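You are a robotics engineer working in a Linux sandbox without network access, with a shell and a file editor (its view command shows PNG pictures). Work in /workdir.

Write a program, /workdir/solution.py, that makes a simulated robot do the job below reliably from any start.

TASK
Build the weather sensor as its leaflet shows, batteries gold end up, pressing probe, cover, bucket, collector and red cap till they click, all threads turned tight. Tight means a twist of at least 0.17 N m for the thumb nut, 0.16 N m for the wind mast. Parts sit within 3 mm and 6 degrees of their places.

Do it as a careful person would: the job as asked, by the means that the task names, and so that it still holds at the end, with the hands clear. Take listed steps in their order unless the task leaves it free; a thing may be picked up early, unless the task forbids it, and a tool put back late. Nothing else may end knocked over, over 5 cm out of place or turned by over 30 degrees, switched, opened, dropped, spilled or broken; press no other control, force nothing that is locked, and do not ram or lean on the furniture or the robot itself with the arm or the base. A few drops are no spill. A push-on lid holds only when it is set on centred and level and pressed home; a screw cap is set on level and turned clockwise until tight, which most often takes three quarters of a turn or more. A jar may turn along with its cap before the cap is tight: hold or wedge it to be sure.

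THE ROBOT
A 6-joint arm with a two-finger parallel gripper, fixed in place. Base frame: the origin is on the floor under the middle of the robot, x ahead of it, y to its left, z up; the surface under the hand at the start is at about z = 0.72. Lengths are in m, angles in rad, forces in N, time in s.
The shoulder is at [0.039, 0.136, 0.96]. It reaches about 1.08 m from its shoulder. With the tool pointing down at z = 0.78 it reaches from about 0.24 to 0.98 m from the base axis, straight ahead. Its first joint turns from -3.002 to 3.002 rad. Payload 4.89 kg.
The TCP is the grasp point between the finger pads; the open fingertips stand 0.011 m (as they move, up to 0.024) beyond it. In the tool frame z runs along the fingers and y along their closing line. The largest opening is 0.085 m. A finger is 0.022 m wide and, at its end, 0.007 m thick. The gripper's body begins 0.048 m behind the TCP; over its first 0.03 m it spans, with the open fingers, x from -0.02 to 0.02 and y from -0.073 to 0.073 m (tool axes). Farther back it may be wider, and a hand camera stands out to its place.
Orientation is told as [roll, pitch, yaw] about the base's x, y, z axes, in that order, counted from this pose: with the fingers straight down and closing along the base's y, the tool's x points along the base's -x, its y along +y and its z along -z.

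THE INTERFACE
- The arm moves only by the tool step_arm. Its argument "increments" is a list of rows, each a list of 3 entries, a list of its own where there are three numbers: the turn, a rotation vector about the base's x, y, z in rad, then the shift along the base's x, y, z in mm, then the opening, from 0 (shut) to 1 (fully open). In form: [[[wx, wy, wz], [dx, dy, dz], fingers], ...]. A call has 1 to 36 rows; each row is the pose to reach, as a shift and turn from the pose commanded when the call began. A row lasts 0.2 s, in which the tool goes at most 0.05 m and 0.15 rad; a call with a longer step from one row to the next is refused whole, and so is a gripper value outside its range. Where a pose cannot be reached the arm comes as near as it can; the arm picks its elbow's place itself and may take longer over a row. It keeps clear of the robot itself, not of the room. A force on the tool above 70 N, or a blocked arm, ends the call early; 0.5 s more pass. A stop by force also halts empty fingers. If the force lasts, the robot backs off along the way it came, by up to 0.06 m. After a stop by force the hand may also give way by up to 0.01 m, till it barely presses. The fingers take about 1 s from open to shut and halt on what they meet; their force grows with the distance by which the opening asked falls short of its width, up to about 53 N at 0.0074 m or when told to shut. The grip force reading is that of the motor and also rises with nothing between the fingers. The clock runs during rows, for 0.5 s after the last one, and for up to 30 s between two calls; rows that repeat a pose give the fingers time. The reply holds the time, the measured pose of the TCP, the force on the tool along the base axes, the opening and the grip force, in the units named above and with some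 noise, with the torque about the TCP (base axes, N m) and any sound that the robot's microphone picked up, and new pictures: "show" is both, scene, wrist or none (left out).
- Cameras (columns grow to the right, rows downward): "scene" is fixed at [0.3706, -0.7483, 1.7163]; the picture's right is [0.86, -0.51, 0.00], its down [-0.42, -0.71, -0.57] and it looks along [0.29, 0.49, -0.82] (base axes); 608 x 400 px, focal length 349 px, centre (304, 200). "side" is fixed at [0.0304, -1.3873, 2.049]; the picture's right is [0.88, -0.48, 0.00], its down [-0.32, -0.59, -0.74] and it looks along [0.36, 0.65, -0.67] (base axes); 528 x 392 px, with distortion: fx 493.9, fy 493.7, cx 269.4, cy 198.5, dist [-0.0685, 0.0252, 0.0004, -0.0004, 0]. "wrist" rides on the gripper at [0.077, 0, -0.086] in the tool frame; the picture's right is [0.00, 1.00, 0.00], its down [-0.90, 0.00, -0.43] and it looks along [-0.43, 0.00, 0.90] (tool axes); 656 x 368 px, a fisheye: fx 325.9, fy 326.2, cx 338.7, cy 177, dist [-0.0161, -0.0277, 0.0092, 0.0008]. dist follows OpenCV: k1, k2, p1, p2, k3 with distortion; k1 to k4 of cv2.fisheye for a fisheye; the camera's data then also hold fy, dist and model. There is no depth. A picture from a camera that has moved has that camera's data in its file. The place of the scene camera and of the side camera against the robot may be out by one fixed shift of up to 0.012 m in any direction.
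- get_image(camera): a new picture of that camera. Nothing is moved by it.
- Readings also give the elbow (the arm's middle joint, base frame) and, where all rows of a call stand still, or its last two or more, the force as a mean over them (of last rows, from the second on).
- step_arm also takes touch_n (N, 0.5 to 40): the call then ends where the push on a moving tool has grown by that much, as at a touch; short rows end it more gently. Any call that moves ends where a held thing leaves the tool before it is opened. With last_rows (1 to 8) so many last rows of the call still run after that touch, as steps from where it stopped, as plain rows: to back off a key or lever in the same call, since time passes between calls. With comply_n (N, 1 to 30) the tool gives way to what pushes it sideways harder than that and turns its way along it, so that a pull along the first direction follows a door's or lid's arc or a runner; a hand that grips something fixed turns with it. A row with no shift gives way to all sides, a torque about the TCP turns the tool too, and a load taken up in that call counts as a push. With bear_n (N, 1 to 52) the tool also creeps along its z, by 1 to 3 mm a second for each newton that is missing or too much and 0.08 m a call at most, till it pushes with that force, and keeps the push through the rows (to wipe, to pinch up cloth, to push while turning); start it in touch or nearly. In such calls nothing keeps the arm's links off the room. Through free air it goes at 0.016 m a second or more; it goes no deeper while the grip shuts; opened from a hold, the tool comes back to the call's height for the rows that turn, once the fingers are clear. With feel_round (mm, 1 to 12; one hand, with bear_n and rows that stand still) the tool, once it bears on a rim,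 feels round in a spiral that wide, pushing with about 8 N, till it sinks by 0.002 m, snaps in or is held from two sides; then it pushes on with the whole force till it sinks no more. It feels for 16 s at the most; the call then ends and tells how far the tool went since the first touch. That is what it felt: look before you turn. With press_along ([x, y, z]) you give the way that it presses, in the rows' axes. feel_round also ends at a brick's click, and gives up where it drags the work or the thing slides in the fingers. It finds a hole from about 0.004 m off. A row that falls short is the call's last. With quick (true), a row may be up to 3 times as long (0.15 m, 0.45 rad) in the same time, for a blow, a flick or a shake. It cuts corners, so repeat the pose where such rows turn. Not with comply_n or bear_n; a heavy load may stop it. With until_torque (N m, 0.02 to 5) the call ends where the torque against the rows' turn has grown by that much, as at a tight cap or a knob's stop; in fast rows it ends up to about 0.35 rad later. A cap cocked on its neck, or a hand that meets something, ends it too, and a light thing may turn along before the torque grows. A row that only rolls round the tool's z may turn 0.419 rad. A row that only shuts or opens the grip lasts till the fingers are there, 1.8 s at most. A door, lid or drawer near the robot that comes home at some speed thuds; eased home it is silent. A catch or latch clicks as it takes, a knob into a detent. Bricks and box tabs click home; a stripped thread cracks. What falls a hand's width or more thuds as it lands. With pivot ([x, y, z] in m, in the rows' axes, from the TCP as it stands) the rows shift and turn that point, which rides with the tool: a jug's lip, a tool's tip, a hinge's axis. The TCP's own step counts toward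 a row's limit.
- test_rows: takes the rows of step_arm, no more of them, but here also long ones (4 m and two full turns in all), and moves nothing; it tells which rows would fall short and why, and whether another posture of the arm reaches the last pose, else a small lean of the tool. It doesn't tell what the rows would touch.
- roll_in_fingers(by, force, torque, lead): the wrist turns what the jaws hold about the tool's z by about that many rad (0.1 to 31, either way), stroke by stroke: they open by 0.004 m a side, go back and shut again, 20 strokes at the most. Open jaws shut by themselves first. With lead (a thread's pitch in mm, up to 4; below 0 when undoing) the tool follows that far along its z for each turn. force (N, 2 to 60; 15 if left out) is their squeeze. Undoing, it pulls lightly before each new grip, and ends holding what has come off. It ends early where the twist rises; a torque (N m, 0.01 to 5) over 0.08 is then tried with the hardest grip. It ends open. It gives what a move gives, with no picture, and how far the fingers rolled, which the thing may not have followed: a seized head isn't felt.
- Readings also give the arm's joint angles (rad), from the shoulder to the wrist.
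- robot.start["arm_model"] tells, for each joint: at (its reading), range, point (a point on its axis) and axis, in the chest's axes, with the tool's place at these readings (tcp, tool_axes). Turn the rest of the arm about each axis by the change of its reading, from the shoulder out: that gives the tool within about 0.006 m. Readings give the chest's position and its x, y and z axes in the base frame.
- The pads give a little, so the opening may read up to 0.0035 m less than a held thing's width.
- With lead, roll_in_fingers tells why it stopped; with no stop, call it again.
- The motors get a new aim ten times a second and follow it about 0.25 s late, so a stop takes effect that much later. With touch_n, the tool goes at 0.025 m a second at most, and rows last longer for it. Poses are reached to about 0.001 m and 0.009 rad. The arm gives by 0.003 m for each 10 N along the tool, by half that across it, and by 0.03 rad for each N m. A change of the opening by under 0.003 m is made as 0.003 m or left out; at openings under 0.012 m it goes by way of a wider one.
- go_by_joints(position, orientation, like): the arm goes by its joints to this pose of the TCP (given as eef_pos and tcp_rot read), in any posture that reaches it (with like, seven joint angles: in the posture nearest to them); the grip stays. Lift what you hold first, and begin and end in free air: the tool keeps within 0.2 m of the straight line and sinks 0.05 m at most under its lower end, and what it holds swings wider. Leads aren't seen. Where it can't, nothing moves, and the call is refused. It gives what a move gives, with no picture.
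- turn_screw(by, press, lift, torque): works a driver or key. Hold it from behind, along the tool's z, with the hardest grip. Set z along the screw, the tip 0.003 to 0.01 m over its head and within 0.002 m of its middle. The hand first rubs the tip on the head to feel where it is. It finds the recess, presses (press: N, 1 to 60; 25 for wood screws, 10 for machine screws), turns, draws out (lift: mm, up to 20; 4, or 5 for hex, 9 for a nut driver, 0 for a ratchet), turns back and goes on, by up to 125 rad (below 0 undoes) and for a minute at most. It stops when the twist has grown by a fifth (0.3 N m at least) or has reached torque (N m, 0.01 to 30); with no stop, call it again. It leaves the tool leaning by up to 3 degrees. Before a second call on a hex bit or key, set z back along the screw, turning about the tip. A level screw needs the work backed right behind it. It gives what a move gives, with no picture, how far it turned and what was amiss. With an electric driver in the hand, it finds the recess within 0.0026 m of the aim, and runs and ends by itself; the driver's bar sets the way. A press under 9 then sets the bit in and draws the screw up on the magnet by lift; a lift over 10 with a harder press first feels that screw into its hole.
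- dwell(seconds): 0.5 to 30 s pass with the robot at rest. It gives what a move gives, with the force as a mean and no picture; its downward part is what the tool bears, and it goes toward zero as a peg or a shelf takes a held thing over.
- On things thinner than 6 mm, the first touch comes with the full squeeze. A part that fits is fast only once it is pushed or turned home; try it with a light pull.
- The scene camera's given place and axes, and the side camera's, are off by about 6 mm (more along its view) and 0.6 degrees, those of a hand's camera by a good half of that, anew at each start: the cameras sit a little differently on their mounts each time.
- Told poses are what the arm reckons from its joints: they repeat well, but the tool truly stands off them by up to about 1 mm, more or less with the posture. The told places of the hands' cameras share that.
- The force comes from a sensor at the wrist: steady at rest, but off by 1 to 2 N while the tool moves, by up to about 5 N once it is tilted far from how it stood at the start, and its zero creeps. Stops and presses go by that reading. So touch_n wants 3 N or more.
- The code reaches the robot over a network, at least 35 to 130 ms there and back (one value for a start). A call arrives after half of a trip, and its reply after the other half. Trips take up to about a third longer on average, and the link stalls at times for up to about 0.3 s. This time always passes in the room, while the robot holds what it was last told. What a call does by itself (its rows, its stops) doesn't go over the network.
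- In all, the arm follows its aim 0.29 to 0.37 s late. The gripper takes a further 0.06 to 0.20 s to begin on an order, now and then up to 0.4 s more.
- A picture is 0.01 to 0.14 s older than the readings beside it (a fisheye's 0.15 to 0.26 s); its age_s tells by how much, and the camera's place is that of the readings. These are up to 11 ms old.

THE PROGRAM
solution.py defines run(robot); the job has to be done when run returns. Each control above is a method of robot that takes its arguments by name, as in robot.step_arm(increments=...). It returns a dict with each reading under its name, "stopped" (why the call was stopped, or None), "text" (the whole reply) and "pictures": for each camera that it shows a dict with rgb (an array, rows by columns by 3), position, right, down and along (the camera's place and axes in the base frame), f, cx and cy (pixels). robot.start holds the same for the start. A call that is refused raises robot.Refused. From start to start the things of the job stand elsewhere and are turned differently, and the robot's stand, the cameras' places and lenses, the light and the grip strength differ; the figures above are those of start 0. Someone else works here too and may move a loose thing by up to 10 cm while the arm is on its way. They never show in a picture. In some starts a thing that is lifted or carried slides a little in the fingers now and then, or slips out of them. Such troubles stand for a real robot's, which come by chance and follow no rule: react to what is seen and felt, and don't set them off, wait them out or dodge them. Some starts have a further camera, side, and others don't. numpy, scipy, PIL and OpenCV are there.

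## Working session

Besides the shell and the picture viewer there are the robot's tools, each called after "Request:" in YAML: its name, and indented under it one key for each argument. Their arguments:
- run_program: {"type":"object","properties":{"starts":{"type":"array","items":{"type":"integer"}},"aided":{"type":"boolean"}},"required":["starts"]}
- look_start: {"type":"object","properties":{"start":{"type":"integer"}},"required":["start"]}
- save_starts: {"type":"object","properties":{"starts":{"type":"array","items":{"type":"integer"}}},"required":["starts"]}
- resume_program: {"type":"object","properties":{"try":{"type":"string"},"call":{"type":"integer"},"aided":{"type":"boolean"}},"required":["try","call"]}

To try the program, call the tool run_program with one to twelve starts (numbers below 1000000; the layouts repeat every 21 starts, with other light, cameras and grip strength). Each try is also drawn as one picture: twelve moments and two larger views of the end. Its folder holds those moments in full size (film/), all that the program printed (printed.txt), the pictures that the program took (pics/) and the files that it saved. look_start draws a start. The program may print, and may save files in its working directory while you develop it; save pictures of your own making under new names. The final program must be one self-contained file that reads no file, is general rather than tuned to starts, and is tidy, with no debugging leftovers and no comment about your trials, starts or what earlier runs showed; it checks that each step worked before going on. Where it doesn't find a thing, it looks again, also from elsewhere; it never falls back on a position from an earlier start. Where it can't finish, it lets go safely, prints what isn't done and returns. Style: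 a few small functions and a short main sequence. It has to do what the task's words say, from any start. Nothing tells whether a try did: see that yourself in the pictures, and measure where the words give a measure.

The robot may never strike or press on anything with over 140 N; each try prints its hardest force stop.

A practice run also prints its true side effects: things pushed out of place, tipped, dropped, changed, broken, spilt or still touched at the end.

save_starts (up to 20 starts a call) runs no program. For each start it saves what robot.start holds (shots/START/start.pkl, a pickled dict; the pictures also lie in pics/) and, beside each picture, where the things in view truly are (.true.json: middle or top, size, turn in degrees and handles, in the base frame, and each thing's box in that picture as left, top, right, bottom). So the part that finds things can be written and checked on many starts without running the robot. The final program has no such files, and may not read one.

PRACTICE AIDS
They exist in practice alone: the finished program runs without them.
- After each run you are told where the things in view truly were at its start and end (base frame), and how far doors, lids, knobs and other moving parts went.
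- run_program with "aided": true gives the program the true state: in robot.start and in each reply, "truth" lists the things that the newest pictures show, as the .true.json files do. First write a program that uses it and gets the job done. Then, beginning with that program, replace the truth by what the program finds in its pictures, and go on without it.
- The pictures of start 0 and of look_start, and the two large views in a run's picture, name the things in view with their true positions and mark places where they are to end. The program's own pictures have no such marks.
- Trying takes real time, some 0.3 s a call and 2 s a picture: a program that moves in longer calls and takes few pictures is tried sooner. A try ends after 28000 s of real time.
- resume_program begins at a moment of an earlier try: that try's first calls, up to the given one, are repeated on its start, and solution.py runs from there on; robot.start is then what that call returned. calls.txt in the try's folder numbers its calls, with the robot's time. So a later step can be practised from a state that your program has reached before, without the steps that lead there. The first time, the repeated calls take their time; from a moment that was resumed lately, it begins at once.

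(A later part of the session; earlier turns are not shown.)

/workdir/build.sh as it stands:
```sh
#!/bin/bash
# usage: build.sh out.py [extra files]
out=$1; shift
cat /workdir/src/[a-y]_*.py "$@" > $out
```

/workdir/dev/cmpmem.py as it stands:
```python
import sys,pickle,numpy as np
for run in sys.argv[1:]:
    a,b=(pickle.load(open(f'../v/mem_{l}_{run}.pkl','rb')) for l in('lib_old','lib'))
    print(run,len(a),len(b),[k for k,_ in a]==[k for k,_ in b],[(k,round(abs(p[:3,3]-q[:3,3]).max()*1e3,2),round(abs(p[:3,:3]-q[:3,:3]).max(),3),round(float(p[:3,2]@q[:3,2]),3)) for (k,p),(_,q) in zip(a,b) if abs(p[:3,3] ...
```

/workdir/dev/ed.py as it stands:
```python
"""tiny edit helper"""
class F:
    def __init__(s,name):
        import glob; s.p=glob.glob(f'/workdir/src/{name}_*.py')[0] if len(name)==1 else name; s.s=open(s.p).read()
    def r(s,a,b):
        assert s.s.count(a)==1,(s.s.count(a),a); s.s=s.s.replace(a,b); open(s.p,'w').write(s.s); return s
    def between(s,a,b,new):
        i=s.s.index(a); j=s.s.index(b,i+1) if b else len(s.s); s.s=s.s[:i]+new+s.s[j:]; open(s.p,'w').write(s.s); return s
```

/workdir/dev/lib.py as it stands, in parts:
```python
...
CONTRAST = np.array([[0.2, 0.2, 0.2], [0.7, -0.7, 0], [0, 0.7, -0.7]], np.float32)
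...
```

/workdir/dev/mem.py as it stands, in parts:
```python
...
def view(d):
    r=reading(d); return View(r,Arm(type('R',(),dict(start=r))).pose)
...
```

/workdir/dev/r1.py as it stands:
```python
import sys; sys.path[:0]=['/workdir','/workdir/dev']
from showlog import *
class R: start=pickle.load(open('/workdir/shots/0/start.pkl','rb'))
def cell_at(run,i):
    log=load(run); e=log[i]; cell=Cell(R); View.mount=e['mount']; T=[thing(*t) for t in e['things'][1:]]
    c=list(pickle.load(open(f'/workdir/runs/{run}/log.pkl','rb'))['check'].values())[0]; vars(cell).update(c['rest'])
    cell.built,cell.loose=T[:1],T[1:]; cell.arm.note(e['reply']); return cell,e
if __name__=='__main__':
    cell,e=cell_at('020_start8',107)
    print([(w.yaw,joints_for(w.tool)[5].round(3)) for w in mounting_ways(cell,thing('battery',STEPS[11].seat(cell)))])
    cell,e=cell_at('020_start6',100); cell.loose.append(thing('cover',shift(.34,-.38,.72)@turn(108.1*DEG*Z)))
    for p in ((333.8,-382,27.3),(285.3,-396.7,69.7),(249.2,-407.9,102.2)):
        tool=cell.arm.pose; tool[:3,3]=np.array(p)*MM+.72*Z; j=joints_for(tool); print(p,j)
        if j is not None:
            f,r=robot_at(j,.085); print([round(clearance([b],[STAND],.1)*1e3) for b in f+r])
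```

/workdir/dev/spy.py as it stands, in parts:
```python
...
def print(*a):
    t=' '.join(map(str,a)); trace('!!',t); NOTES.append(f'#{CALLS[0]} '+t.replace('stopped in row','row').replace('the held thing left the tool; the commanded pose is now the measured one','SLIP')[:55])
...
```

```bash
cd /workdir && PYTHONPATH=dev python - <<'E'
from ed import F
F('e').r("""            light = np.log(cv2.blur(np.float32(view.rgb) @ CONTRAST[0], (2, 2))[spots[:, seen, 1], spots[:, seen, 0]] + 1)
            sums.append(np.percentile(list(weights.values()) @ light, 75) / telling)
""","""            light = cv2.blur(np.float32(view.rgb) @ CONTRAST[0], (2, 2))[spots[:, seen, 1], spots[:, seen, 0]]
            sums.append(np.percentile(list(weights.values()) @ np.log(light + 1), 75) / telling)
""")
E
awk 'length>120{print FILENAME": "FNR}' src/*.py; ./build.sh dev/lib.py; cd dev; cat i1.py; for r in 025_start99 025_start87 025_start101; do python mem.py lib_old $r | tail -2 > /tmp/o.txt & python mem.py lib $r | tail -2; wait; cat /tmp/o.txt; python cmpmem.py $r; done
```

```text
"""offline inspect: RUN kind[,kind] [pic,pic]"""
from r1 import *
import re,time
run=sys.argv[1]; kinds=sys.argv[2].split(','); log=load(run)
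c=list(pickle.load(open(f'/workdir/runs/{run}/log.pkl','rb'))['check'].values())[0]
lines=[(m[1],int(m[3]),m[2],m[4]) for m in re.finditer(r'inspected (\w+) (.*) pic (\d+) (.*)',open(f'/workdir/runs/{run}/trace.txt').read()) if m[1] in kinds]
if len(sys.argv)>3: lines=[(kinds[0],int(i),'','') for i in sys.argv[3].split(',')]
out={}
for kind,i,old,true in lines:
    e=log[i]; cell=Cell(R); View.mount=e['mount']; vars(cell).update(c['rest']); T=[thing(*t) for t in e['things'][1:]]
    cell.built,cell.loose=T[:1],T[1:]
    V=[viz.mkview(L,log[j]['reply']) for j in range(i-3,i+1)]
    def meet(V):
        P=[np.eye(3)-np.outer(v.tool[:3,2],v.tool[:3,2]) for v in V]; x=np.linalg.lstsq(sum(P),sum(p@v.tool[:3,3] for p,v in zip(P,V)),rcond=None)[0]
        return x,max(length(p@(x-v.tool[:3,3])) for p,v in zip(P,V))
    while len(V)>2 and meet(V)[1]>.006: V=V[1:]
    at=meet(V)[0]; near=[b for b in cell.loose if length(b.middle-at)<(.045 if kind=="collector" else .008) and (b.kind==kind or {b.kind,kind}=={'plate','roof'})]
    if near and near[0].kind!=kind: cell.replace(near[0]); near=[]
    part=near[0] if near else laid(thing(kind),at[:2],cell.level)
    L.close_views=lambda *a:V; marks=[]; em=end_mark
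    L.end_mark=lambda *a:(marks.append(round(float(em(*a)),2)),marks[-1])[1]
    t=time.time()
    try: r=inspect(cell,part); new=f'{(r.middle*1e3).round().astype(int).tolist()} {r.pose[:3,2].round(2).tolist()}'; out[i]=(cell,r)
    except Trouble as x: new=str(x)
    print(run[-2:],kind,i,old.replace('.0,',','),true,'->',new,marks if kind in END_MARKS else '',f'{time.time()-t:.0f}s',flush=True)
for i,(cell,r) in out.items(): pickle.dump(([(b.kind,b.pose) for b in cell.things[1:] if b is not r],(r.kind,r.pose),c['rest']),open(f'/workdir/v/insp_{run[-2:]}_{i}.pkl','wb'))
  take_stock   {'RssAnon': 206, 'VmHWM': 289} cpu 65
025_start99 17 27 22 level 0.7203 mount [ 76.07  -1.76 -86.6 ]
  take_stock   {'RssAnon': 314, 'VmHWM': 475} cpu 74
025_start99 17 27 22 level 0.7203 mount [ 76.07  -1.77 -86.6 ]
025_start99 23 23 True []
  take_stock   {'RssAnon': 201, 'VmHWM': 287} cpu 68
025_start87 17 27 22 level 0.7198 mount [ 75.42   1.72 -81.42]
  take_stock   {'RssAnon': 314, 'VmHWM': 475} cpu 77
025_start87 17 27 22 level 0.7198 mount [ 75.42   1.72 -81.41]
025_start87 23 23 True [('roof', np.float64(0.17), np.float64(1.999), 1.0)]
  take_stock   {'RssAnon': 226, 'VmHWM': 283} cpu 68
025_start101 17 27 22 level 0.7202 mount [ 78.54   1.82 -84.07]
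  take_stock   {'RssAnon': 309, 'VmHWM': 470} cpu 82
025_start101 17 27 22 level 0.7202 mount [ 78.54   1.81 -84.08]
025_start101 23 23 True []
```

```bash
cd /workdir/dev && (timeout 500 python i1.py 025_start86 bucket,cover,probe 2>&1 | cut -c1-200 | tail -12) & cd /workdir/dev; timeout 500 python i1.py 023_start29 collector,cover 2>&1 | cut -c1-200 | tail -14; wait
```

```text
Traceback (most recent call last):
  File "/workdir/dev/i1.py", line 4, in <module>
    run=sys.argv[1]; kinds=sys.argv[2].split(','); log=load(run)
                                                       ~~~~^^^^^
  File "/workdir/dev/showlog.py", line 8, in load
    log=pickle.load(open(f'/workdir/runs/{run}/log.pkl','rb')).get('log',[])
                    ~~~~^^^^^^^^^^^^^^^^^^^^^^^^^^^^^^^^^^^^^
FileNotFoundError: [Errno 2] No such file or directory: '/workdir/runs/023_start29/log.pkl'
86 probe 30 [572, 46, 728.0] [-0.58, 0.81, 0.0] [] -> [572, 46, 728] [-0.58, 0.81, 0.0]  3s
86 probe 37 [499, 300, 751.0] [-0, 0, 1.0] [] -> [499, 300, 751] [-0.0, 0.0, 1.0]  2s
86 bucket 100 [543, -152, 731.0] [0.34, -0.94, 0.0] [] -> [543, -152, 731] [0.34, -0.94, 0.0]  3s
86 bucket 124 [525, -158, 731.0] [0.39, -0.92, 0.0] [] -> [525, -158, 731] [0.39, -0.92, 0.0]  3s
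86 bucket 128 [525, -158, 731.0] [0.39, -0.92, 0.0] [] -> [525, -158, 731] [0.39, -0.92, 0.0]  3s
86 bucket 135 [500, -120, 731.0] [0.38, -0.92, 0.0] [] -> [500, -120, 731] [0.38, -0.92, 0.0]  3s
86 bucket 156 [500, -170, 731.0] [0.5, -0.87, 0.0] [] -> [500, -170, 731] [0.5, -0.87, 0.0]  3s
86 bucket 160 [500, -171, 731.0] [0.5, -0.87, 0.0] [] -> [500, -171, 731] [0.5, -0.87, 0.0]  3s
86 bucket 167 [500, -119, 734.0] [-0, 0, 1.0] [] -> [500, -119, 734] [-0.0, 0.0, 1.0]  3s
```

```bash
cd /workdir/dev && grep -c -E 'inspected (collector|cover)' ../runs/02[345]_start*/trace.txt | grep -v ':0'; (timeout 500 python i1.py 023_start47 collector,cover 2>&1 | cut -c1-200 | tail -8) & timeout 500 python i1.py 025_start87 collector,cover 2>&1 | cut -c1-200 | tail -8; wait
```

```text
../runs/023_start44/trace.txt:5
../runs/023_start47/trace.txt:6
../runs/023_start49/trace.txt:3
../runs/023_start50/trace.txt:11
../runs/023_start55/trace.txt:6
../runs/024_start64/trace.txt:2
../runs/024_start66/trace.txt:2
../runs/024_start73/trace.txt:2
../runs/024_start75/trace.txt:2
../runs/024_start76/trace.txt:2
../runs/024_start77/trace.txt:2
../runs/024_start78/trace.txt:2
../runs/025_start82/trace.txt:2
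../runs/025_start84/trace.txt:2
../runs/025_start87/trace.txt:2
../runs/025_start88/trace.txt:2
../runs/025_start89/trace.txt:3
../runs/025_start90/trace.txt:3
../runs/025_start92/trace.txt:2
../runs/025_start99/trace.txt:2
87 cover 129 [541, 122, 737.0] [0.01, -1, -0.0] [] -> [541, 122, 737] [0.01, -1.0, -0.0] [0.42, 0.59, 0.04, 0.22] 11s
87 cover 136 [560, 500, 734.0] [0, 0, 1.0] [] -> [560, 500, 734] [0.0, 0.0, 1.0] [0.5, 0.09, 0.5, 0.09] 5s
47 collector 72 [303, -751, 761.0] [-0, -0, -1.0] [] -> [303, -751, 761] [-0.0, -0.0, -1.0] [0.2, 0.5, 0.25, 0.23, 0.5, 0.18] 27s
47 collector 80 [303, -751, 761.0] [-0, -0, -1.0] [] -> [303, -751, 761] [-0.0, -0.0, -1.0] [0.5, 0.14, 0.5, 0.16] 27s
47 collector 102 [412, -718, 761.0] [0, 0, -1.0] [] -> [412, -718, 761] [0.0, 0.0, -1.0] [0.19, 0.5, 0.19, 0.5, 0.18, 0.5] 17s
47 collector 106 [412, -718, 761.0] [0, 0, -1.0] [] -> [412, -718, 761] [0.0, 0.0, -1.0] [0.5, 0.2, 0.21, 0.5] 16s
47 collector 113 [778, -338, 763.0] [-0.37, -0.93, 0.0] [] -> [778, -338, 763] [-0.37, -0.93, 0.0] [0.78, 0.24, 0.79, 0.24] 4s
47 collector 120 [780, -340, 765.0] [0, -0, 1.0] [] -> [780, -340, 765] [0.0, -0.0, 1.0] [0.83, 0.5, 0.81, 0.5] 4s
```

```bash
cd /workdir && pgrep -a python | grep -v versions; ./build.sh solution.py && grep -c 'development only' solution.py; md5sum solution.py; awk 'length>120' solution.py | wc -l; python -B -c "import solution; print(callable(solution.run))"; rm -rf src_027 && cp -r src src_027; free -m | head -2
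```

```text
0
20d9b48bf09a5e5a10e67f27748ffed3  solution.py
0
True
               total        used        free      shared  buff/cache   available
Mem:            3984         399        3495          13         337        3585
```

Request:
run_program:
  starts: [127,133,135,136,137,138,139,140,142,144]
  aided: false

```text
start 127: the program ran to its end; ended at 1871 s after 728 calls; force stops 0; side effects: none; picture: runs/027_start127/film.png
truly, at the start (base frame, m): sensor bracket middle [0.675, -0.392, 0.791], turned -135.0 degrees; shield plate middle [0.649, -0.171, 0.728], turned -138.0 degrees; shield plate middle [1.029, -0.122, 0.728], turned 152.0 degrees; shield plate middle [0.94, 0.006, 0.728], turned -153.0 degrees; shield plate middle [0.794, -0.122, 0.728], turned 21.0 degrees; shield plate middle [0.873, -0.216, 0.728], turned 131.0 degrees; solar roof middle [0.964, -0.19, 0.727], turned -51.0 degrees; green battery middle [0.554, -0.286, 0.745], turned 164.0 degrees; green battery middle [0.743, -0.512, 0.745], turned -19.0 degrees; green battery middle [0.651, -0.684, 0.745], turned 161.0 degrees; wind vane middle [0.271, -0.658, 0.733], turned -90.0 degrees; cup rotor middle [0.342, -0.531, 0.742], turned -136.0 degrees; leaf guard middle [0.544, -0.758, 0.733], turned 131.0 degrees; temperature probe middle [0.669, -0.263, 0.728], turned -51.0 degrees; thumb nut middle [0.943, -0.315, 0.728], turned 140.0 degrees; thumb nut middle [0.67, -0.525, 0.728], turned -93.0 degrees
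truly, at the end (base frame, m): sensor bracket middle [0.675, -0.392, 0.791], turned -135.0 degrees; shield plate middle [0.77, -0.297, 0.782], turned -135.0 degrees; shield plate middle [0.77, -0.297, 0.827], turned -135.0 degrees; shield plate middle [0.771, -0.297, 0.812], turned -135.0 degrees; shield plate middle [0.771, -0.297, 0.797], turned 45.0 degrees; shield plate middle [0.771, -0.297, 0.767], turned -136.0 degrees; solar roof middle [0.77, -0.296, 0.842], turned 45.0 degrees; green battery middle [0.685, -0.353, 0.785], turned 180.0 degrees; green battery middle [0.7, -0.368, 0.785], turned 41.0 degrees; green battery middle [0.714, -0.382, 0.785], turned -64.0 degrees; wind vane middle [0.644, -0.423, 0.903], turned -135.0 degrees; cup rotor middle [0.641, -0.428, 0.939], turned -135.0 degrees; leaf guard middle [0.579, -0.487, 0.84], turned 131.0 degrees; temperature probe middle [0.771, -0.297, 0.787], turned -100.0 degrees; thumb nut middle [0.746, -0.321, 0.857], turned 97.0 degrees; thumb nut middle [0.795, -0.273, 0.857], turned -125.0 degrees
vane: the vane is not where it was

start 133: the program ran to its end; ended at 1539 s after 562 calls; force stops 0; side effects: none; picture: runs/027_start133/film.png
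truly, at the start (base frame, m): sensor bracket middle [0.742, -0.329, 0.791], turned -135.0 degrees; shield plate middle [0.936, -0.287, 0.728], turned -142.0 degrees; shield plate middle [0.729, -0.094, 0.728], turned -131.0 degrees; shield plate middle [0.953, 0.16, 0.728], turned 59.0 degrees; shield plate middle [0.834, -0.025, 0.728], turned -121.0 degrees; shield plate middle [1.096, 0.038, 0.728], turned 8.0 degrees; solar roof middle [0.948, -0.123, 0.727], turned 37.0 degrees; green battery middle [0.498, -0.263, 0.745], turned -162.0 degrees; green battery middle [0.541, -0.388, 0.745], turned 37.0 degrees; green battery middle [0.456, -0.615, 0.745], turned 91.0 degrees; wind vane middle [0.381, -0.415, 0.733], turned -142.0 degrees; cup rotor middle [0.522, -0.522, 0.742], turned 151.0 degrees; leaf guard middle [0.346, -0.611, 0.733], turned 43.0 degrees; temperature probe middle [0.641, -0.144, 0.728], turned 25.0 degrees; thumb nut middle [1.021, -0.011, 0.728], turned 101.0 degrees; thumb nut middle [0.692, -0.178, 0.728], turned -177.0 degrees
truly, at the end (base frame, m): sensor bracket middle [0.742, -0.329, 0.791], turned -135.0 degrees; shield plate middle [0.838, -0.232, 0.812], turned -134.0 degrees; shield plate middle [0.837, -0.233, 0.767], turned -135.0 degrees; shield plate middle [0.837, -0.232, 0.797], turned 46.0 degrees; shield plate middle [0.837, -0.232, 0.782], turned -134.0 degrees; shield plate middle [0.837, -0.232, 0.827], turned 45.0 degrees; solar roof middle [0.837, -0.232, 0.842], turned 45.0 degrees; green battery middle [0.752, -0.29, 0.785], turned -147.0 degrees; green battery middle [0.768, -0.303, 0.785], turned 98.0 degrees; green battery middle [0.782, -0.318, 0.785], turned -73.0 degrees; wind vane middle [0.711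, -0.36, 0.903], turned -134.0 degrees; cup rotor middle [0.709, -0.365, 0.939], turned -131.0 degrees; leaf guard middle [0.648, -0.425, 0.84], turned 73.0 degrees; temperature probe middle [0.837, -0.232, 0.787], turned 166.0 degrees; thumb nut middle [0.813, -0.257, 0.857], turned 38.0 degrees; thumb nut middle [0.861, -0.208, 0.857], turned 149.0 degrees

start 135: the program ran to its end; ended at 1664 s after 595 calls; force stops 0; side effects: none; picture: runs/027_start135/film.png
truly, at the start (base frame, m): sensor bracket middle [0.705, -0.05, 0.791], turned -90.0 degrees; shield plate middle [0.545, 0.085, 0.728], turned -91.0 degrees; shield plate middle [0.615, 0.219, 0.728], turned 48.0 degrees; shield plate middle [0.581, 0.332, 0.728], turned 177.0 degrees; shield plate middle [0.851, 0.236, 0.728], turned 109.0 degrees; shield plate middle [0.591, 0.427, 0.728], turned 3.0 degrees; solar roof middle [0.771, 0.421, 0.727], turned 100.0 degrees; green battery middle [0.495, -0.051, 0.745], turned -104.0 degrees; green battery middle [0.619, -0.315, 0.745], turned 129.0 degrees; green battery middle [0.882, -0.329, 0.745], turned -115.0 degrees; wind vane middle [0.501, -0.267, 0.733], turned -95.0 degrees; cup rotor middle [0.555, -0.466, 0.742], turned 110.0 degrees; leaf guard middle [0.713, -0.506, 0.733], turned 133.0 degrees; temperature probe middle [0.86, 0.138, 0.728], turned -9.0 degrees; thumb nut middle [0.59, -0.004, 0.728], turned -32.0 degrees; thumb nut middle [0.817, -0.14, 0.728], turned 99.0 degrees
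truly, at the end (base frame, m): sensor bracket middle [0.705, -0.05, 0.791], turned -90.0 degrees; shield plate middle [0.705, 0.085, 0.767], turned -90.0 degrees; shield plate middle [0.705, 0.084, 0.782], turned -90.0 degrees; shield plate middle [0.705, 0.085, 0.812], turned 90.0 degrees; shield plate middle [0.705, 0.085, 0.797], turned 90.0 degrees; shield plate middle [0.705, 0.084, 0.827], turned -90.0 degrees; solar roof middle [0.705, 0.085, 0.842], turned -90.0 degrees; green battery middle [0.705, -0.015, 0.785], turned -134.0 degrees; green battery middle [0.684, -0.014, 0.785], turned -171.0 degrees; green battery middle [0.725, -0.015, 0.785], turned 111.0 degrees; wind vane middle [0.705, -0.094, 0.903], turned -90.0 degrees; cup rotor middle [0.693, -0.082, 0.939], turned 153.0 degrees; leaf guard middle [0.706, -0.185, 0.84], turned 148.0 degrees; temperature probe middle [0.705, 0.085, 0.787], turned 7.0 degrees; thumb nut middle [0.704, 0.119, 0.857], turned -48.0 degrees; thumb nut middle [0.705, 0.051, 0.857], turned 96.0 degrees
plate: the plate is not where it was

start 136: the program ran to its end; ended at 2054 s after 777 calls; force stops 0; side effects: none; picture: runs/027_start136/film.png
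truly, at the start (base frame, m): sensor bracket middle [0.697, 0.246, 0.791], turned -91.0 degrees; shield plate middle [0.529, 0.301, 0.728], turned -89.0 degrees; shield plate middle [0.535, 0.486, 0.728], turned -75.0 degrees; shield plate middle [0.832, 0.617, 0.728], turned -104.0 degrees; shield plate middle [0.697, 0.574, 0.728], turned -82.0 degrees; shield plate middle [0.672, 0.765, 0.728], turned -24.0 degrees; solar roof middle [0.536, 0.631, 0.727], turned 98.0 degrees; green battery middle [0.593, 0.297, 0.745], turned -40.0 degrees; green battery middle [0.541, 0.192, 0.745], turned -160.0 degrees; green battery middle [0.634, 0.466, 0.745], turned 87.0 degrees; wind vane middle [0.503, -0.041, 0.733], turned 74.0 degrees; cup rotor middle [0.636, -0.04, 0.742], turned -106.0 degrees; leaf guard middle [0.92, -0.141, 0.733], turned -84.0 degrees; temperature probe middle [0.52, 0.098, 0.728], turned -62.0 degrees; thumb nut middle [0.775, 0.523, 0.728], turned 94.0 degrees; thumb nut middle [0.812, 0.287, 0.728], turned -96.0 degrees
truly, at the end (base frame, m): sensor bracket middle [0.697, 0.246, 0.791], turned -91.0 degrees; shield plate middle [0.699, 0.381, 0.797], turned -91.0 degrees; shield plate middle [0.7, 0.382, 0.782], turned -91.0 degrees; shield plate middle [0.699, 0.381, 0.812], turned -91.0 degrees; shield plate middle [0.7, 0.381, 0.767], turned -91.0 degrees; shield plate middle [0.7, 0.381, 0.827], turned 88.0 degrees; solar roof middle [0.699, 0.381, 0.842], turned 89.0 degrees; green battery middle [0.697, 0.282, 0.785], turned 3.0 degrees; green battery middle [0.676, 0.281, 0.785], turned -151.0 degrees; green battery middle [0.718, 0.281, 0.785], turned -6.0 degrees; wind vane middle [0.695, 0.202, 0.903], turned -91.0 degrees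; cup rotor middle [0.698, 0.197, 0.939], turned -88.0 degrees; leaf guard middle [0.694, 0.11, 0.84], turned -70.0 degrees; temperature probe middle [0.7, 0.381, 0.787], turned 177.0 degrees; thumb nut middle [0.7, 0.415, 0.857], turned 63.0 degrees; thumb nut middle [0.699, 0.347, 0.857], turned -133.0 degrees
plate: stopped in row 6: the held thing left the tool; the commanded pose is now the measured one
battery: stopped in row 27: the held thing left the tool; the commanded pose is now the measured one

start 137: the program ran to its end; ended at 1750 s after 628 calls; force stops 0; side effects: none; picture: runs/027_start137/film.png
truly, at the start (base frame, m): sensor bracket middle [0.726, -0.324, 0.791], turned 47.0 degrees; shield plate middle [0.677, -0.086, 0.728], turned -122.0 degrees; shield plate middle [0.768, 0.003, 0.728], turned -141.0 degrees; shield plate middle [0.9, 0.121, 0.728], turned -129.0 degrees; shield plate middle [0.859, -0.046, 0.728], turned 71.0 degrees; shield plate middle [0.95, 0.05, 0.728], turned -142.0 degrees; solar roof middle [0.962, -0.113, 0.727], turned 165.0 degrees; green battery middle [0.586, -0.524, 0.745], turned 0.0 degrees; green battery middle [0.749, -0.177, 0.745], turned 140.0 degrees; green battery middle [0.385, -0.544, 0.745], turned -137.0 degrees; wind vane middle [0.294, -0.399, 0.733], turned -149.0 degrees; cup rotor middle [0.461, -0.61, 0.742], turned -76.0 degrees; leaf guard middle [0.318, -0.517, 0.733], turned 139.0 degrees; temperature probe middle [0.662, -0.244, 0.728], turned -126.0 degrees; thumb nut middle [0.944, -0.26, 0.728], turned -116.0 degrees; thumb nut middle [0.747, -0.433, 0.728], turned 38.0 degrees
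truly, at the end (base frame, m): sensor bracket middle [0.725, -0.323, 0.791], turned 46.0 degrees; shield plate middle [0.633, -0.422, 0.767], turned 46.0 degrees; shield plate middle [0.632, -0.421, 0.797], turned 47.0 degrees; shield plate middle [0.632, -0.422, 0.827], turned 47.0 degrees; shield plate middle [0.631, -0.421, 0.782], turned -133.0 degrees; shield plate middle [0.632, -0.421, 0.812], turned 46.0 degrees; solar roof middle [0.633, -0.421, 0.842], turned 46.0 degrees; green battery middle [0.717, -0.362, 0.785], turned -179.0 degrees; green battery middle [0.702, -0.349, 0.785], turned -173.0 degrees; green battery middle [0.687, -0.334, 0.785], turned -120.0 degrees; wind vane middle [0.756, -0.292, 0.903], turned 46.0 degrees; cup rotor middle [0.756, -0.308, 0.939], turned -70.0 degrees; leaf guard middle [0.819, -0.225, 0.84], turned -174.0 degrees; temperature probe middle [0.632, -0.421, 0.787], turned 10.0 degrees; thumb nut middle [0.656, -0.396, 0.857], turned -147.0 degrees; thumb nut middle [0.609, -0.446, 0.857], turned 16.0 degrees

start 138: the program ran to its end; ended at 1883 s after 703 calls; force stops 0; side effects: none; picture: runs/027_start138/film.png
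truly, at the start (base frame, m): sensor bracket middle [0.746, -0.322, 0.791], turned -135.0 degrees; shield plate middle [0.698, -0.183, 0.728], turned -177.0 degrees; shield plate middle [0.813, 0.017, 0.728], turned 174.0 degrees; shield plate middle [0.956, 0.127, 0.728], turned -107.0 degrees; shield plate middle [0.883, -0.085, 0.728], turned -136.0 degrees; shield plate middle [1.117, -0.051, 0.728], turned 94.0 degrees; solar roof middle [0.972, -0.25, 0.727], turned 40.0 degrees; green battery middle [0.913, -0.353, 0.745], turned -91.0 degrees; green battery middle [0.603, -0.214, 0.745], turned 176.0 degrees; green battery middle [0.904, -0.306, 0.745], turned 164.0 degrees; wind vane middle [0.493, -0.389, 0.733], turned 136.0 degrees; cup rotor middle [0.435, -0.469, 0.742], turned -144.0 degrees; leaf guard middle [0.447, -0.674, 0.733], turned 5.0 degrees; temperature probe middle [0.978, -0.044, 0.728], turned -156.0 degrees; thumb nut middle [1.064, -0.153, 0.728], turned -90.0 degrees; thumb nut middle [0.804, -0.41, 0.728], turned -22.0 degrees
truly, at the end (base frame, m): sensor bracket middle [0.741, -0.319, 0.791], turned -133.0 degrees; shield plate middle [0.834, -0.221, 0.782], turned -133.0 degrees; shield plate middle [0.834, -0.221, 0.797], turned -133.0 degrees; shield plate middle [0.834, -0.221, 0.812], turned -133.0 degrees; shield plate middle [0.834, -0.221, 0.767], turned -133.0 degrees; shield plate middle [0.834, -0.221, 0.827], turned 47.0 degrees; solar roof middle [0.834, -0.221, 0.842], turned 47.0 degrees; green battery middle [0.78, -0.307, 0.785], turned 61.0 degrees; green battery middle [0.751, -0.279, 0.785], turned 177.0 degrees; green battery middle [0.766, -0.293, 0.785], turned -164.0 degrees; wind vane middle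 [0.711, -0.351, 0.903], turned -134.0 degrees; cup rotor middle [0.709, -0.356, 0.939], turned -130.0 degrees; leaf guard middle [0.649, -0.418, 0.84], turned 37.0 degrees; temperature probe middle [0.833, -0.221, 0.787], turned 166.0 degrees; thumb nut middle [0.81, -0.245, 0.857], turned -151.0 degrees; thumb nut middle [0.857, -0.196, 0.857], turned -40.0 degrees

start 139: the program ran to its end; ended at 2018 s after 725 calls; force stops 0; side effects: none; picture: runs/027_start139/film.png
truly, at the start (base frame, m): sensor bracket middle [0.705, -0.05, 0.791], turned -90.0 degrees; shield plate middle [0.51, 0.108, 0.728], turned -95.0 degrees; shield plate middle [0.488, 0.284, 0.728], turned 126.0 degrees; shield plate middle [0.597, 0.216, 0.728], turned -93.0 degrees; shield plate middle [0.846, 0.315, 0.728], turned -148.0 degrees; shield plate middle [0.612, 0.377, 0.728], turned -77.0 degrees; solar roof middle [0.705, 0.232, 0.727], turned -87.0 degrees; green battery middle [0.871, -0.063, 0.745], turned 22.0 degrees; green battery middle [0.809, -0.368, 0.745], turned -8.0 degrees; green battery middle [0.566, 0.009, 0.745], turned 94.0 degrees; wind vane middle [0.488, -0.408, 0.733], turned -77.0 degrees; cup rotor middle [0.901, -0.413, 0.742], turned -86.0 degrees; leaf guard middle [0.731, -0.552, 0.733], turned -115.0 degrees; temperature probe middle [0.566, -0.368, 0.728], turned 45.0 degrees; thumb nut middle [0.748, 0.386, 0.728], turned 164.0 degrees; thumb nut middle [0.61, 0.033, 0.728], turned -152.0 degrees
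truly, at the end (base frame, m): sensor bracket middle [0.705, -0.05, 0.791], turned -90.0 degrees; shield plate middle [0.704, 0.085, 0.782], turned 90.0 degrees; shield plate middle [0.704, 0.085, 0.812], turned 90.0 degrees; shield plate middle [0.704, 0.085, 0.767], turned 90.0 degrees; shield plate middle [0.704, 0.085, 0.797], turned 90.0 degrees; shield plate middle [0.704, 0.085, 0.827], turned 90.0 degrees; solar roof middle [0.704, 0.085, 0.842], turned -90.0 degrees; green battery middle [0.684, -0.014, 0.785], turned 51.0 degrees; green battery middle [0.725, -0.016, 0.785], turned -143.0 degrees; green battery middle [0.705, -0.016, 0.785], turned 48.0 degrees; wind vane middle [0.705, -0.094, 0.903], turned -90.0 degrees; cup rotor middle [0.706, -0.099, 0.939], turned -87.0 degrees; leaf guard middle [0.705, -0.185, 0.84], turned -99.0 degrees; temperature probe middle [0.704, 0.085, 0.787], turned -101.0 degrees; thumb nut middle [0.704, 0.051, 0.857], turned 128.0 degrees; thumb nut middle [0.704, 0.119, 0.857], turned -175.0 degrees
probe: the probe is not where it was
mast: the mast is not properly in the fingers

start 140: the program ran to its end; ended at 1585 s after 561 calls; force stops 0; side effects: none; picture: runs/027_start140/film.png
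truly, at the start (base frame, m): sensor bracket middle [0.534, 0.18, 0.791], turned -45.0 degrees; shield plate middle [0.612, 0.308, 0.728], turned 136.0 degrees; shield plate middle [0.354, 0.108, 0.728], turned 129.0 degrees; shield plate middle [0.211, 0.306, 0.728], turned 119.0 degrees; shield plate middle [0.421, 0.525, 0.728], turned -59.0 degrees; shield plate middle [0.121, 0.404, 0.728], turned 76.0 degrees; solar roof middle [0.305, 0.382, 0.727], turned 160.0 degrees; green battery middle [0.359, 0.228, 0.745], turned -115.0 degrees; green battery middle [0.634, 0.221, 0.745], turned -119.0 degrees; green battery middle [0.696, 0.18, 0.745], turned 20.0 degrees; wind vane middle [0.699, -0.265, 0.733], turned 137.0 degrees; cup rotor middle [0.744, -0.146, 0.742], turned 43.0 degrees; leaf guard middle [0.92, -0.06, 0.733], turned -47.0 degrees; temperature probe middle [0.722, -0.04, 0.728], turned -119.0 degrees; thumb nut middle [0.458, 0.137, 0.728], turned -131.0 degrees; thumb nut middle [0.439, 0.049, 0.728], turned -5.0 degrees
truly, at the end (base frame, m): sensor bracket middle [0.534, 0.18, 0.791], turned -45.0 degrees; shield plate middle [0.439, 0.276, 0.767], turned 135.0 degrees; shield plate middle [0.438, 0.276, 0.782], turned 135.0 degrees; shield plate middle [0.439, 0.275, 0.797], turned -45.0 degrees; shield plate middle [0.439, 0.275, 0.812], turned 135.0 degrees; shield plate middle [0.438, 0.275, 0.827], turned -45.0 degrees; solar roof middle [0.439, 0.276, 0.842], turned 135.0 degrees; green battery middle [0.494, 0.191, 0.785], turned -70.0 degrees; green battery middle [0.509, 0.205, 0.785], turned -149.0 degrees; green battery middle [0.523, 0.22, 0.785], turned -130.0 degrees; wind vane middle [0.564, 0.15, 0.903], turned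 -45.0 degrees; cup rotor middle [0.562, 0.167, 0.939], turned 78.0 degrees; leaf guard middle [0.63, 0.085, 0.84], turned -32.0 degrees; temperature probe middle [0.438, 0.276, 0.787], turned -153.0 degrees; thumb nut middle [0.414, 0.3, 0.857], turned 174.0 degrees; thumb nut middle [0.462, 0.252, 0.857], turned -24.0 degrees

start 142: the program ran to its end; ended at 1552 s after 568 calls; force stops 0; side effects: none; picture: runs/027_start142/film.png
truly, at the start (base frame, m): sensor bracket middle [0.675, -0.392, 0.791], turned -135.0 degrees; shield plate middle [0.661, -0.18, 0.728], turned 132.0 degrees; shield plate middle [0.742, -0.074, 0.728], turned -138.0 degrees; shield plate middle [0.914, 0.049, 0.728], turned 164.0 degrees; shield plate middle [0.805, -0.134, 0.728], turned -137.0 degrees; shield plate middle [0.984, -0.244, 0.728], turned -116.0 degrees; solar roof middle [0.864, -0.187, 0.727], turned -135.0 degrees; green battery middle [0.793, -0.399, 0.745], turned -66.0 degrees; green battery middle [0.787, -0.49, 0.745], turned 127.0 degrees; green battery middle [0.768, -0.454, 0.745], turned -177.0 degrees; wind vane middle [0.221, -0.635, 0.733], turned -128.0 degrees; cup rotor middle [0.443, -0.593, 0.742], turned -126.0 degrees; leaf guard middle [0.336, -0.734, 0.733], turned -120.0 degrees; temperature probe middle [0.567, -0.241, 0.728], turned 31.0 degrees; thumb nut middle [1.043, -0.141, 0.728], turned 73.0 degrees; thumb nut middle [0.524, -0.291, 0.728], turned -108.0 degrees
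truly, at the end (base frame, m): sensor bracket middle [0.675, -0.392, 0.791], turned -135.0 degrees; shield plate middle [0.77, -0.297, 0.767], turned -135.0 degrees; shield plate middle [0.771, -0.298, 0.797], turned -135.0 degrees; shield plate middle [0.771, -0.297, 0.812], turned -135.0 degrees; shield plate middle [0.77, -0.296, 0.782], turned -135.0 degrees; shield plate middle [0.771, -0.297, 0.827], turned 45.0 degrees; solar roof middle [0.77, -0.297, 0.842], turned 45.0 degrees; green battery middle [0.701, -0.368, 0.785], turned -20.0 degrees; green battery middle [0.714, -0.382, 0.785], turned -68.0 degrees; green battery middle [0.686, -0.353, 0.785], turned -162.0 degrees; wind vane middle [0.644, -0.423, 0.903], turned -135.0 degrees; cup rotor middle [0.641, -0.428, 0.939], turned -134.0 degrees; leaf guard middle [0.58, -0.488, 0.84], turned -105.0 degrees; temperature probe middle [0.771, -0.297, 0.787], turned -60.0 degrees; thumb nut middle [0.747, -0.321, 0.857], turned 8.0 degrees; thumb nut middle [0.795, -0.273, 0.857], turned -134.0 degrees

start 144: the program ran to its end; ended at 2080 s after 755 calls; force stops 0; side effects: none; picture: runs/027_start144/film.png
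truly, at the start (base frame, m): sensor bracket middle [0.707, 0.135, 0.791], turned -91.0 degrees; shield plate middle [0.532, 0.283, 0.728], turned -78.0 degrees; shield plate middle [0.536, 0.404, 0.728], turned -96.0 degrees; shield plate middle [0.533, 0.627, 0.728], turned 96.0 degrees; shield plate middle [0.634, 0.449, 0.728], turned 62.0 degrees; shield plate middle [0.768, 0.657, 0.728], turned 4.0 degrees; solar roof middle [0.823, 0.249, 0.727], turned 86.0 degrees; green battery middle [0.62, 0.179, 0.745], turned -84.0 degrees; green battery middle [0.795, 0.115, 0.745], turned -159.0 degrees; green battery middle [0.834, 0.023, 0.745], turned -1.0 degrees; wind vane middle [0.506, -0.252, 0.733], turned -77.0 degrees; cup rotor middle [0.614, -0.2, 0.742], turned -98.0 degrees; leaf guard middle [0.823, -0.279, 0.733], turned 156.0 degrees; temperature probe middle [0.515, 0.496, 0.728], turned -22.0 degrees; thumb nut middle [0.837, 0.095, 0.728], turned -174.0 degrees; thumb nut middle [0.78, 0.395, 0.728], turned -27.0 degrees
truly, at the end (base frame, m): sensor bracket middle [0.707, 0.135, 0.791], turned -91.0 degrees; shield plate middle [0.71, 0.27, 0.767], turned -91.0 degrees; shield plate middle [0.709, 0.27, 0.797], turned -92.0 degrees; shield plate middle [0.71, 0.271, 0.812], turned 89.0 degrees; shield plate middle [0.709, 0.27, 0.782], turned 89.0 degrees; shield plate middle [0.71, 0.271, 0.827], turned 89.0 degrees; solar roof middle [0.709, 0.27, 0.842], turned 89.0 degrees; green battery middle [0.707, 0.17, 0.785], turned -26.0 degrees; green battery middle [0.687, 0.171, 0.785], turned -145.0 degrees; green battery middle [0.728, 0.17, 0.785], turned 178.0 degrees; wind vane middle [0.705, 0.091, 0.903], turned -91.0 degrees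; cup rotor middle [0.707, 0.086, 0.939], turned -88.0 degrees; leaf guard middle [0.704, 0.0, 0.84], turned 170.0 degrees; temperature probe middle [0.709, 0.27, 0.787], turned -166.0 degrees; thumb nut middle [0.709, 0.236, 0.857], turned 169.0 degrees; thumb nut middle [0.71, 0.304, 0.857], turned -69.0 degrees
nut: the fingers cannot get at the nut
nut: the nut is not where it was
nut: the nut is not where it was
```

```bash
cd /workdir; ls runs/027_start144; ls runs/027_start144/pics | tail -4; cat runs/027_start144/printed.txt; cat > dev/ends.py <<'E'
import sys,glob,cv2,numpy as np
tiles=[]
for d in sorted(glob.glob(f'/workdir/runs/{sys.argv[1]}_start*')):
    im=cv2.imread(sorted(glob.glob(d+'/film/*.png'))[-1]); first=cv2.imread(sorted(glob.glob(d+'/film/*.png'))[0])
    hsv=im.astype(int); red=(hsv[...,2]>hsv[...,1]*2.1)&(hsv[...,2]>90)&(hsv[...,2]>hsv[...,0]*2.1)
    im=cv2.resize(im,(456,300),interpolation=cv2.INTER_AREA) if len(sys.argv)>2 else im
    cv2.putText(im,d.split('start')[1],(5,20),0,.7,(0,255,255),2); tiles.append(cv2.resize(im,(608,400)))
while len(tiles)%6: tiles.append(0*tiles[0])
for n,name in zip(range(0,len(tiles),6),'ab'): cv2.imwrite(f'/workdir/v/{name}.png',np.vstack([np.hstack(tiles[n+i:n+i+3]) for i in(0,3)]))
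E
python dev/ends.py 027
```

```text
calls.txt
film
film.png
pics
printed.txt
solution.py
800_wrist.json
800_wrist.png
812_wrist.json
812_wrist.png
nut: the fingers cannot get at the nut
nut: the nut is not where it was
nut: the nut is not where it was
```

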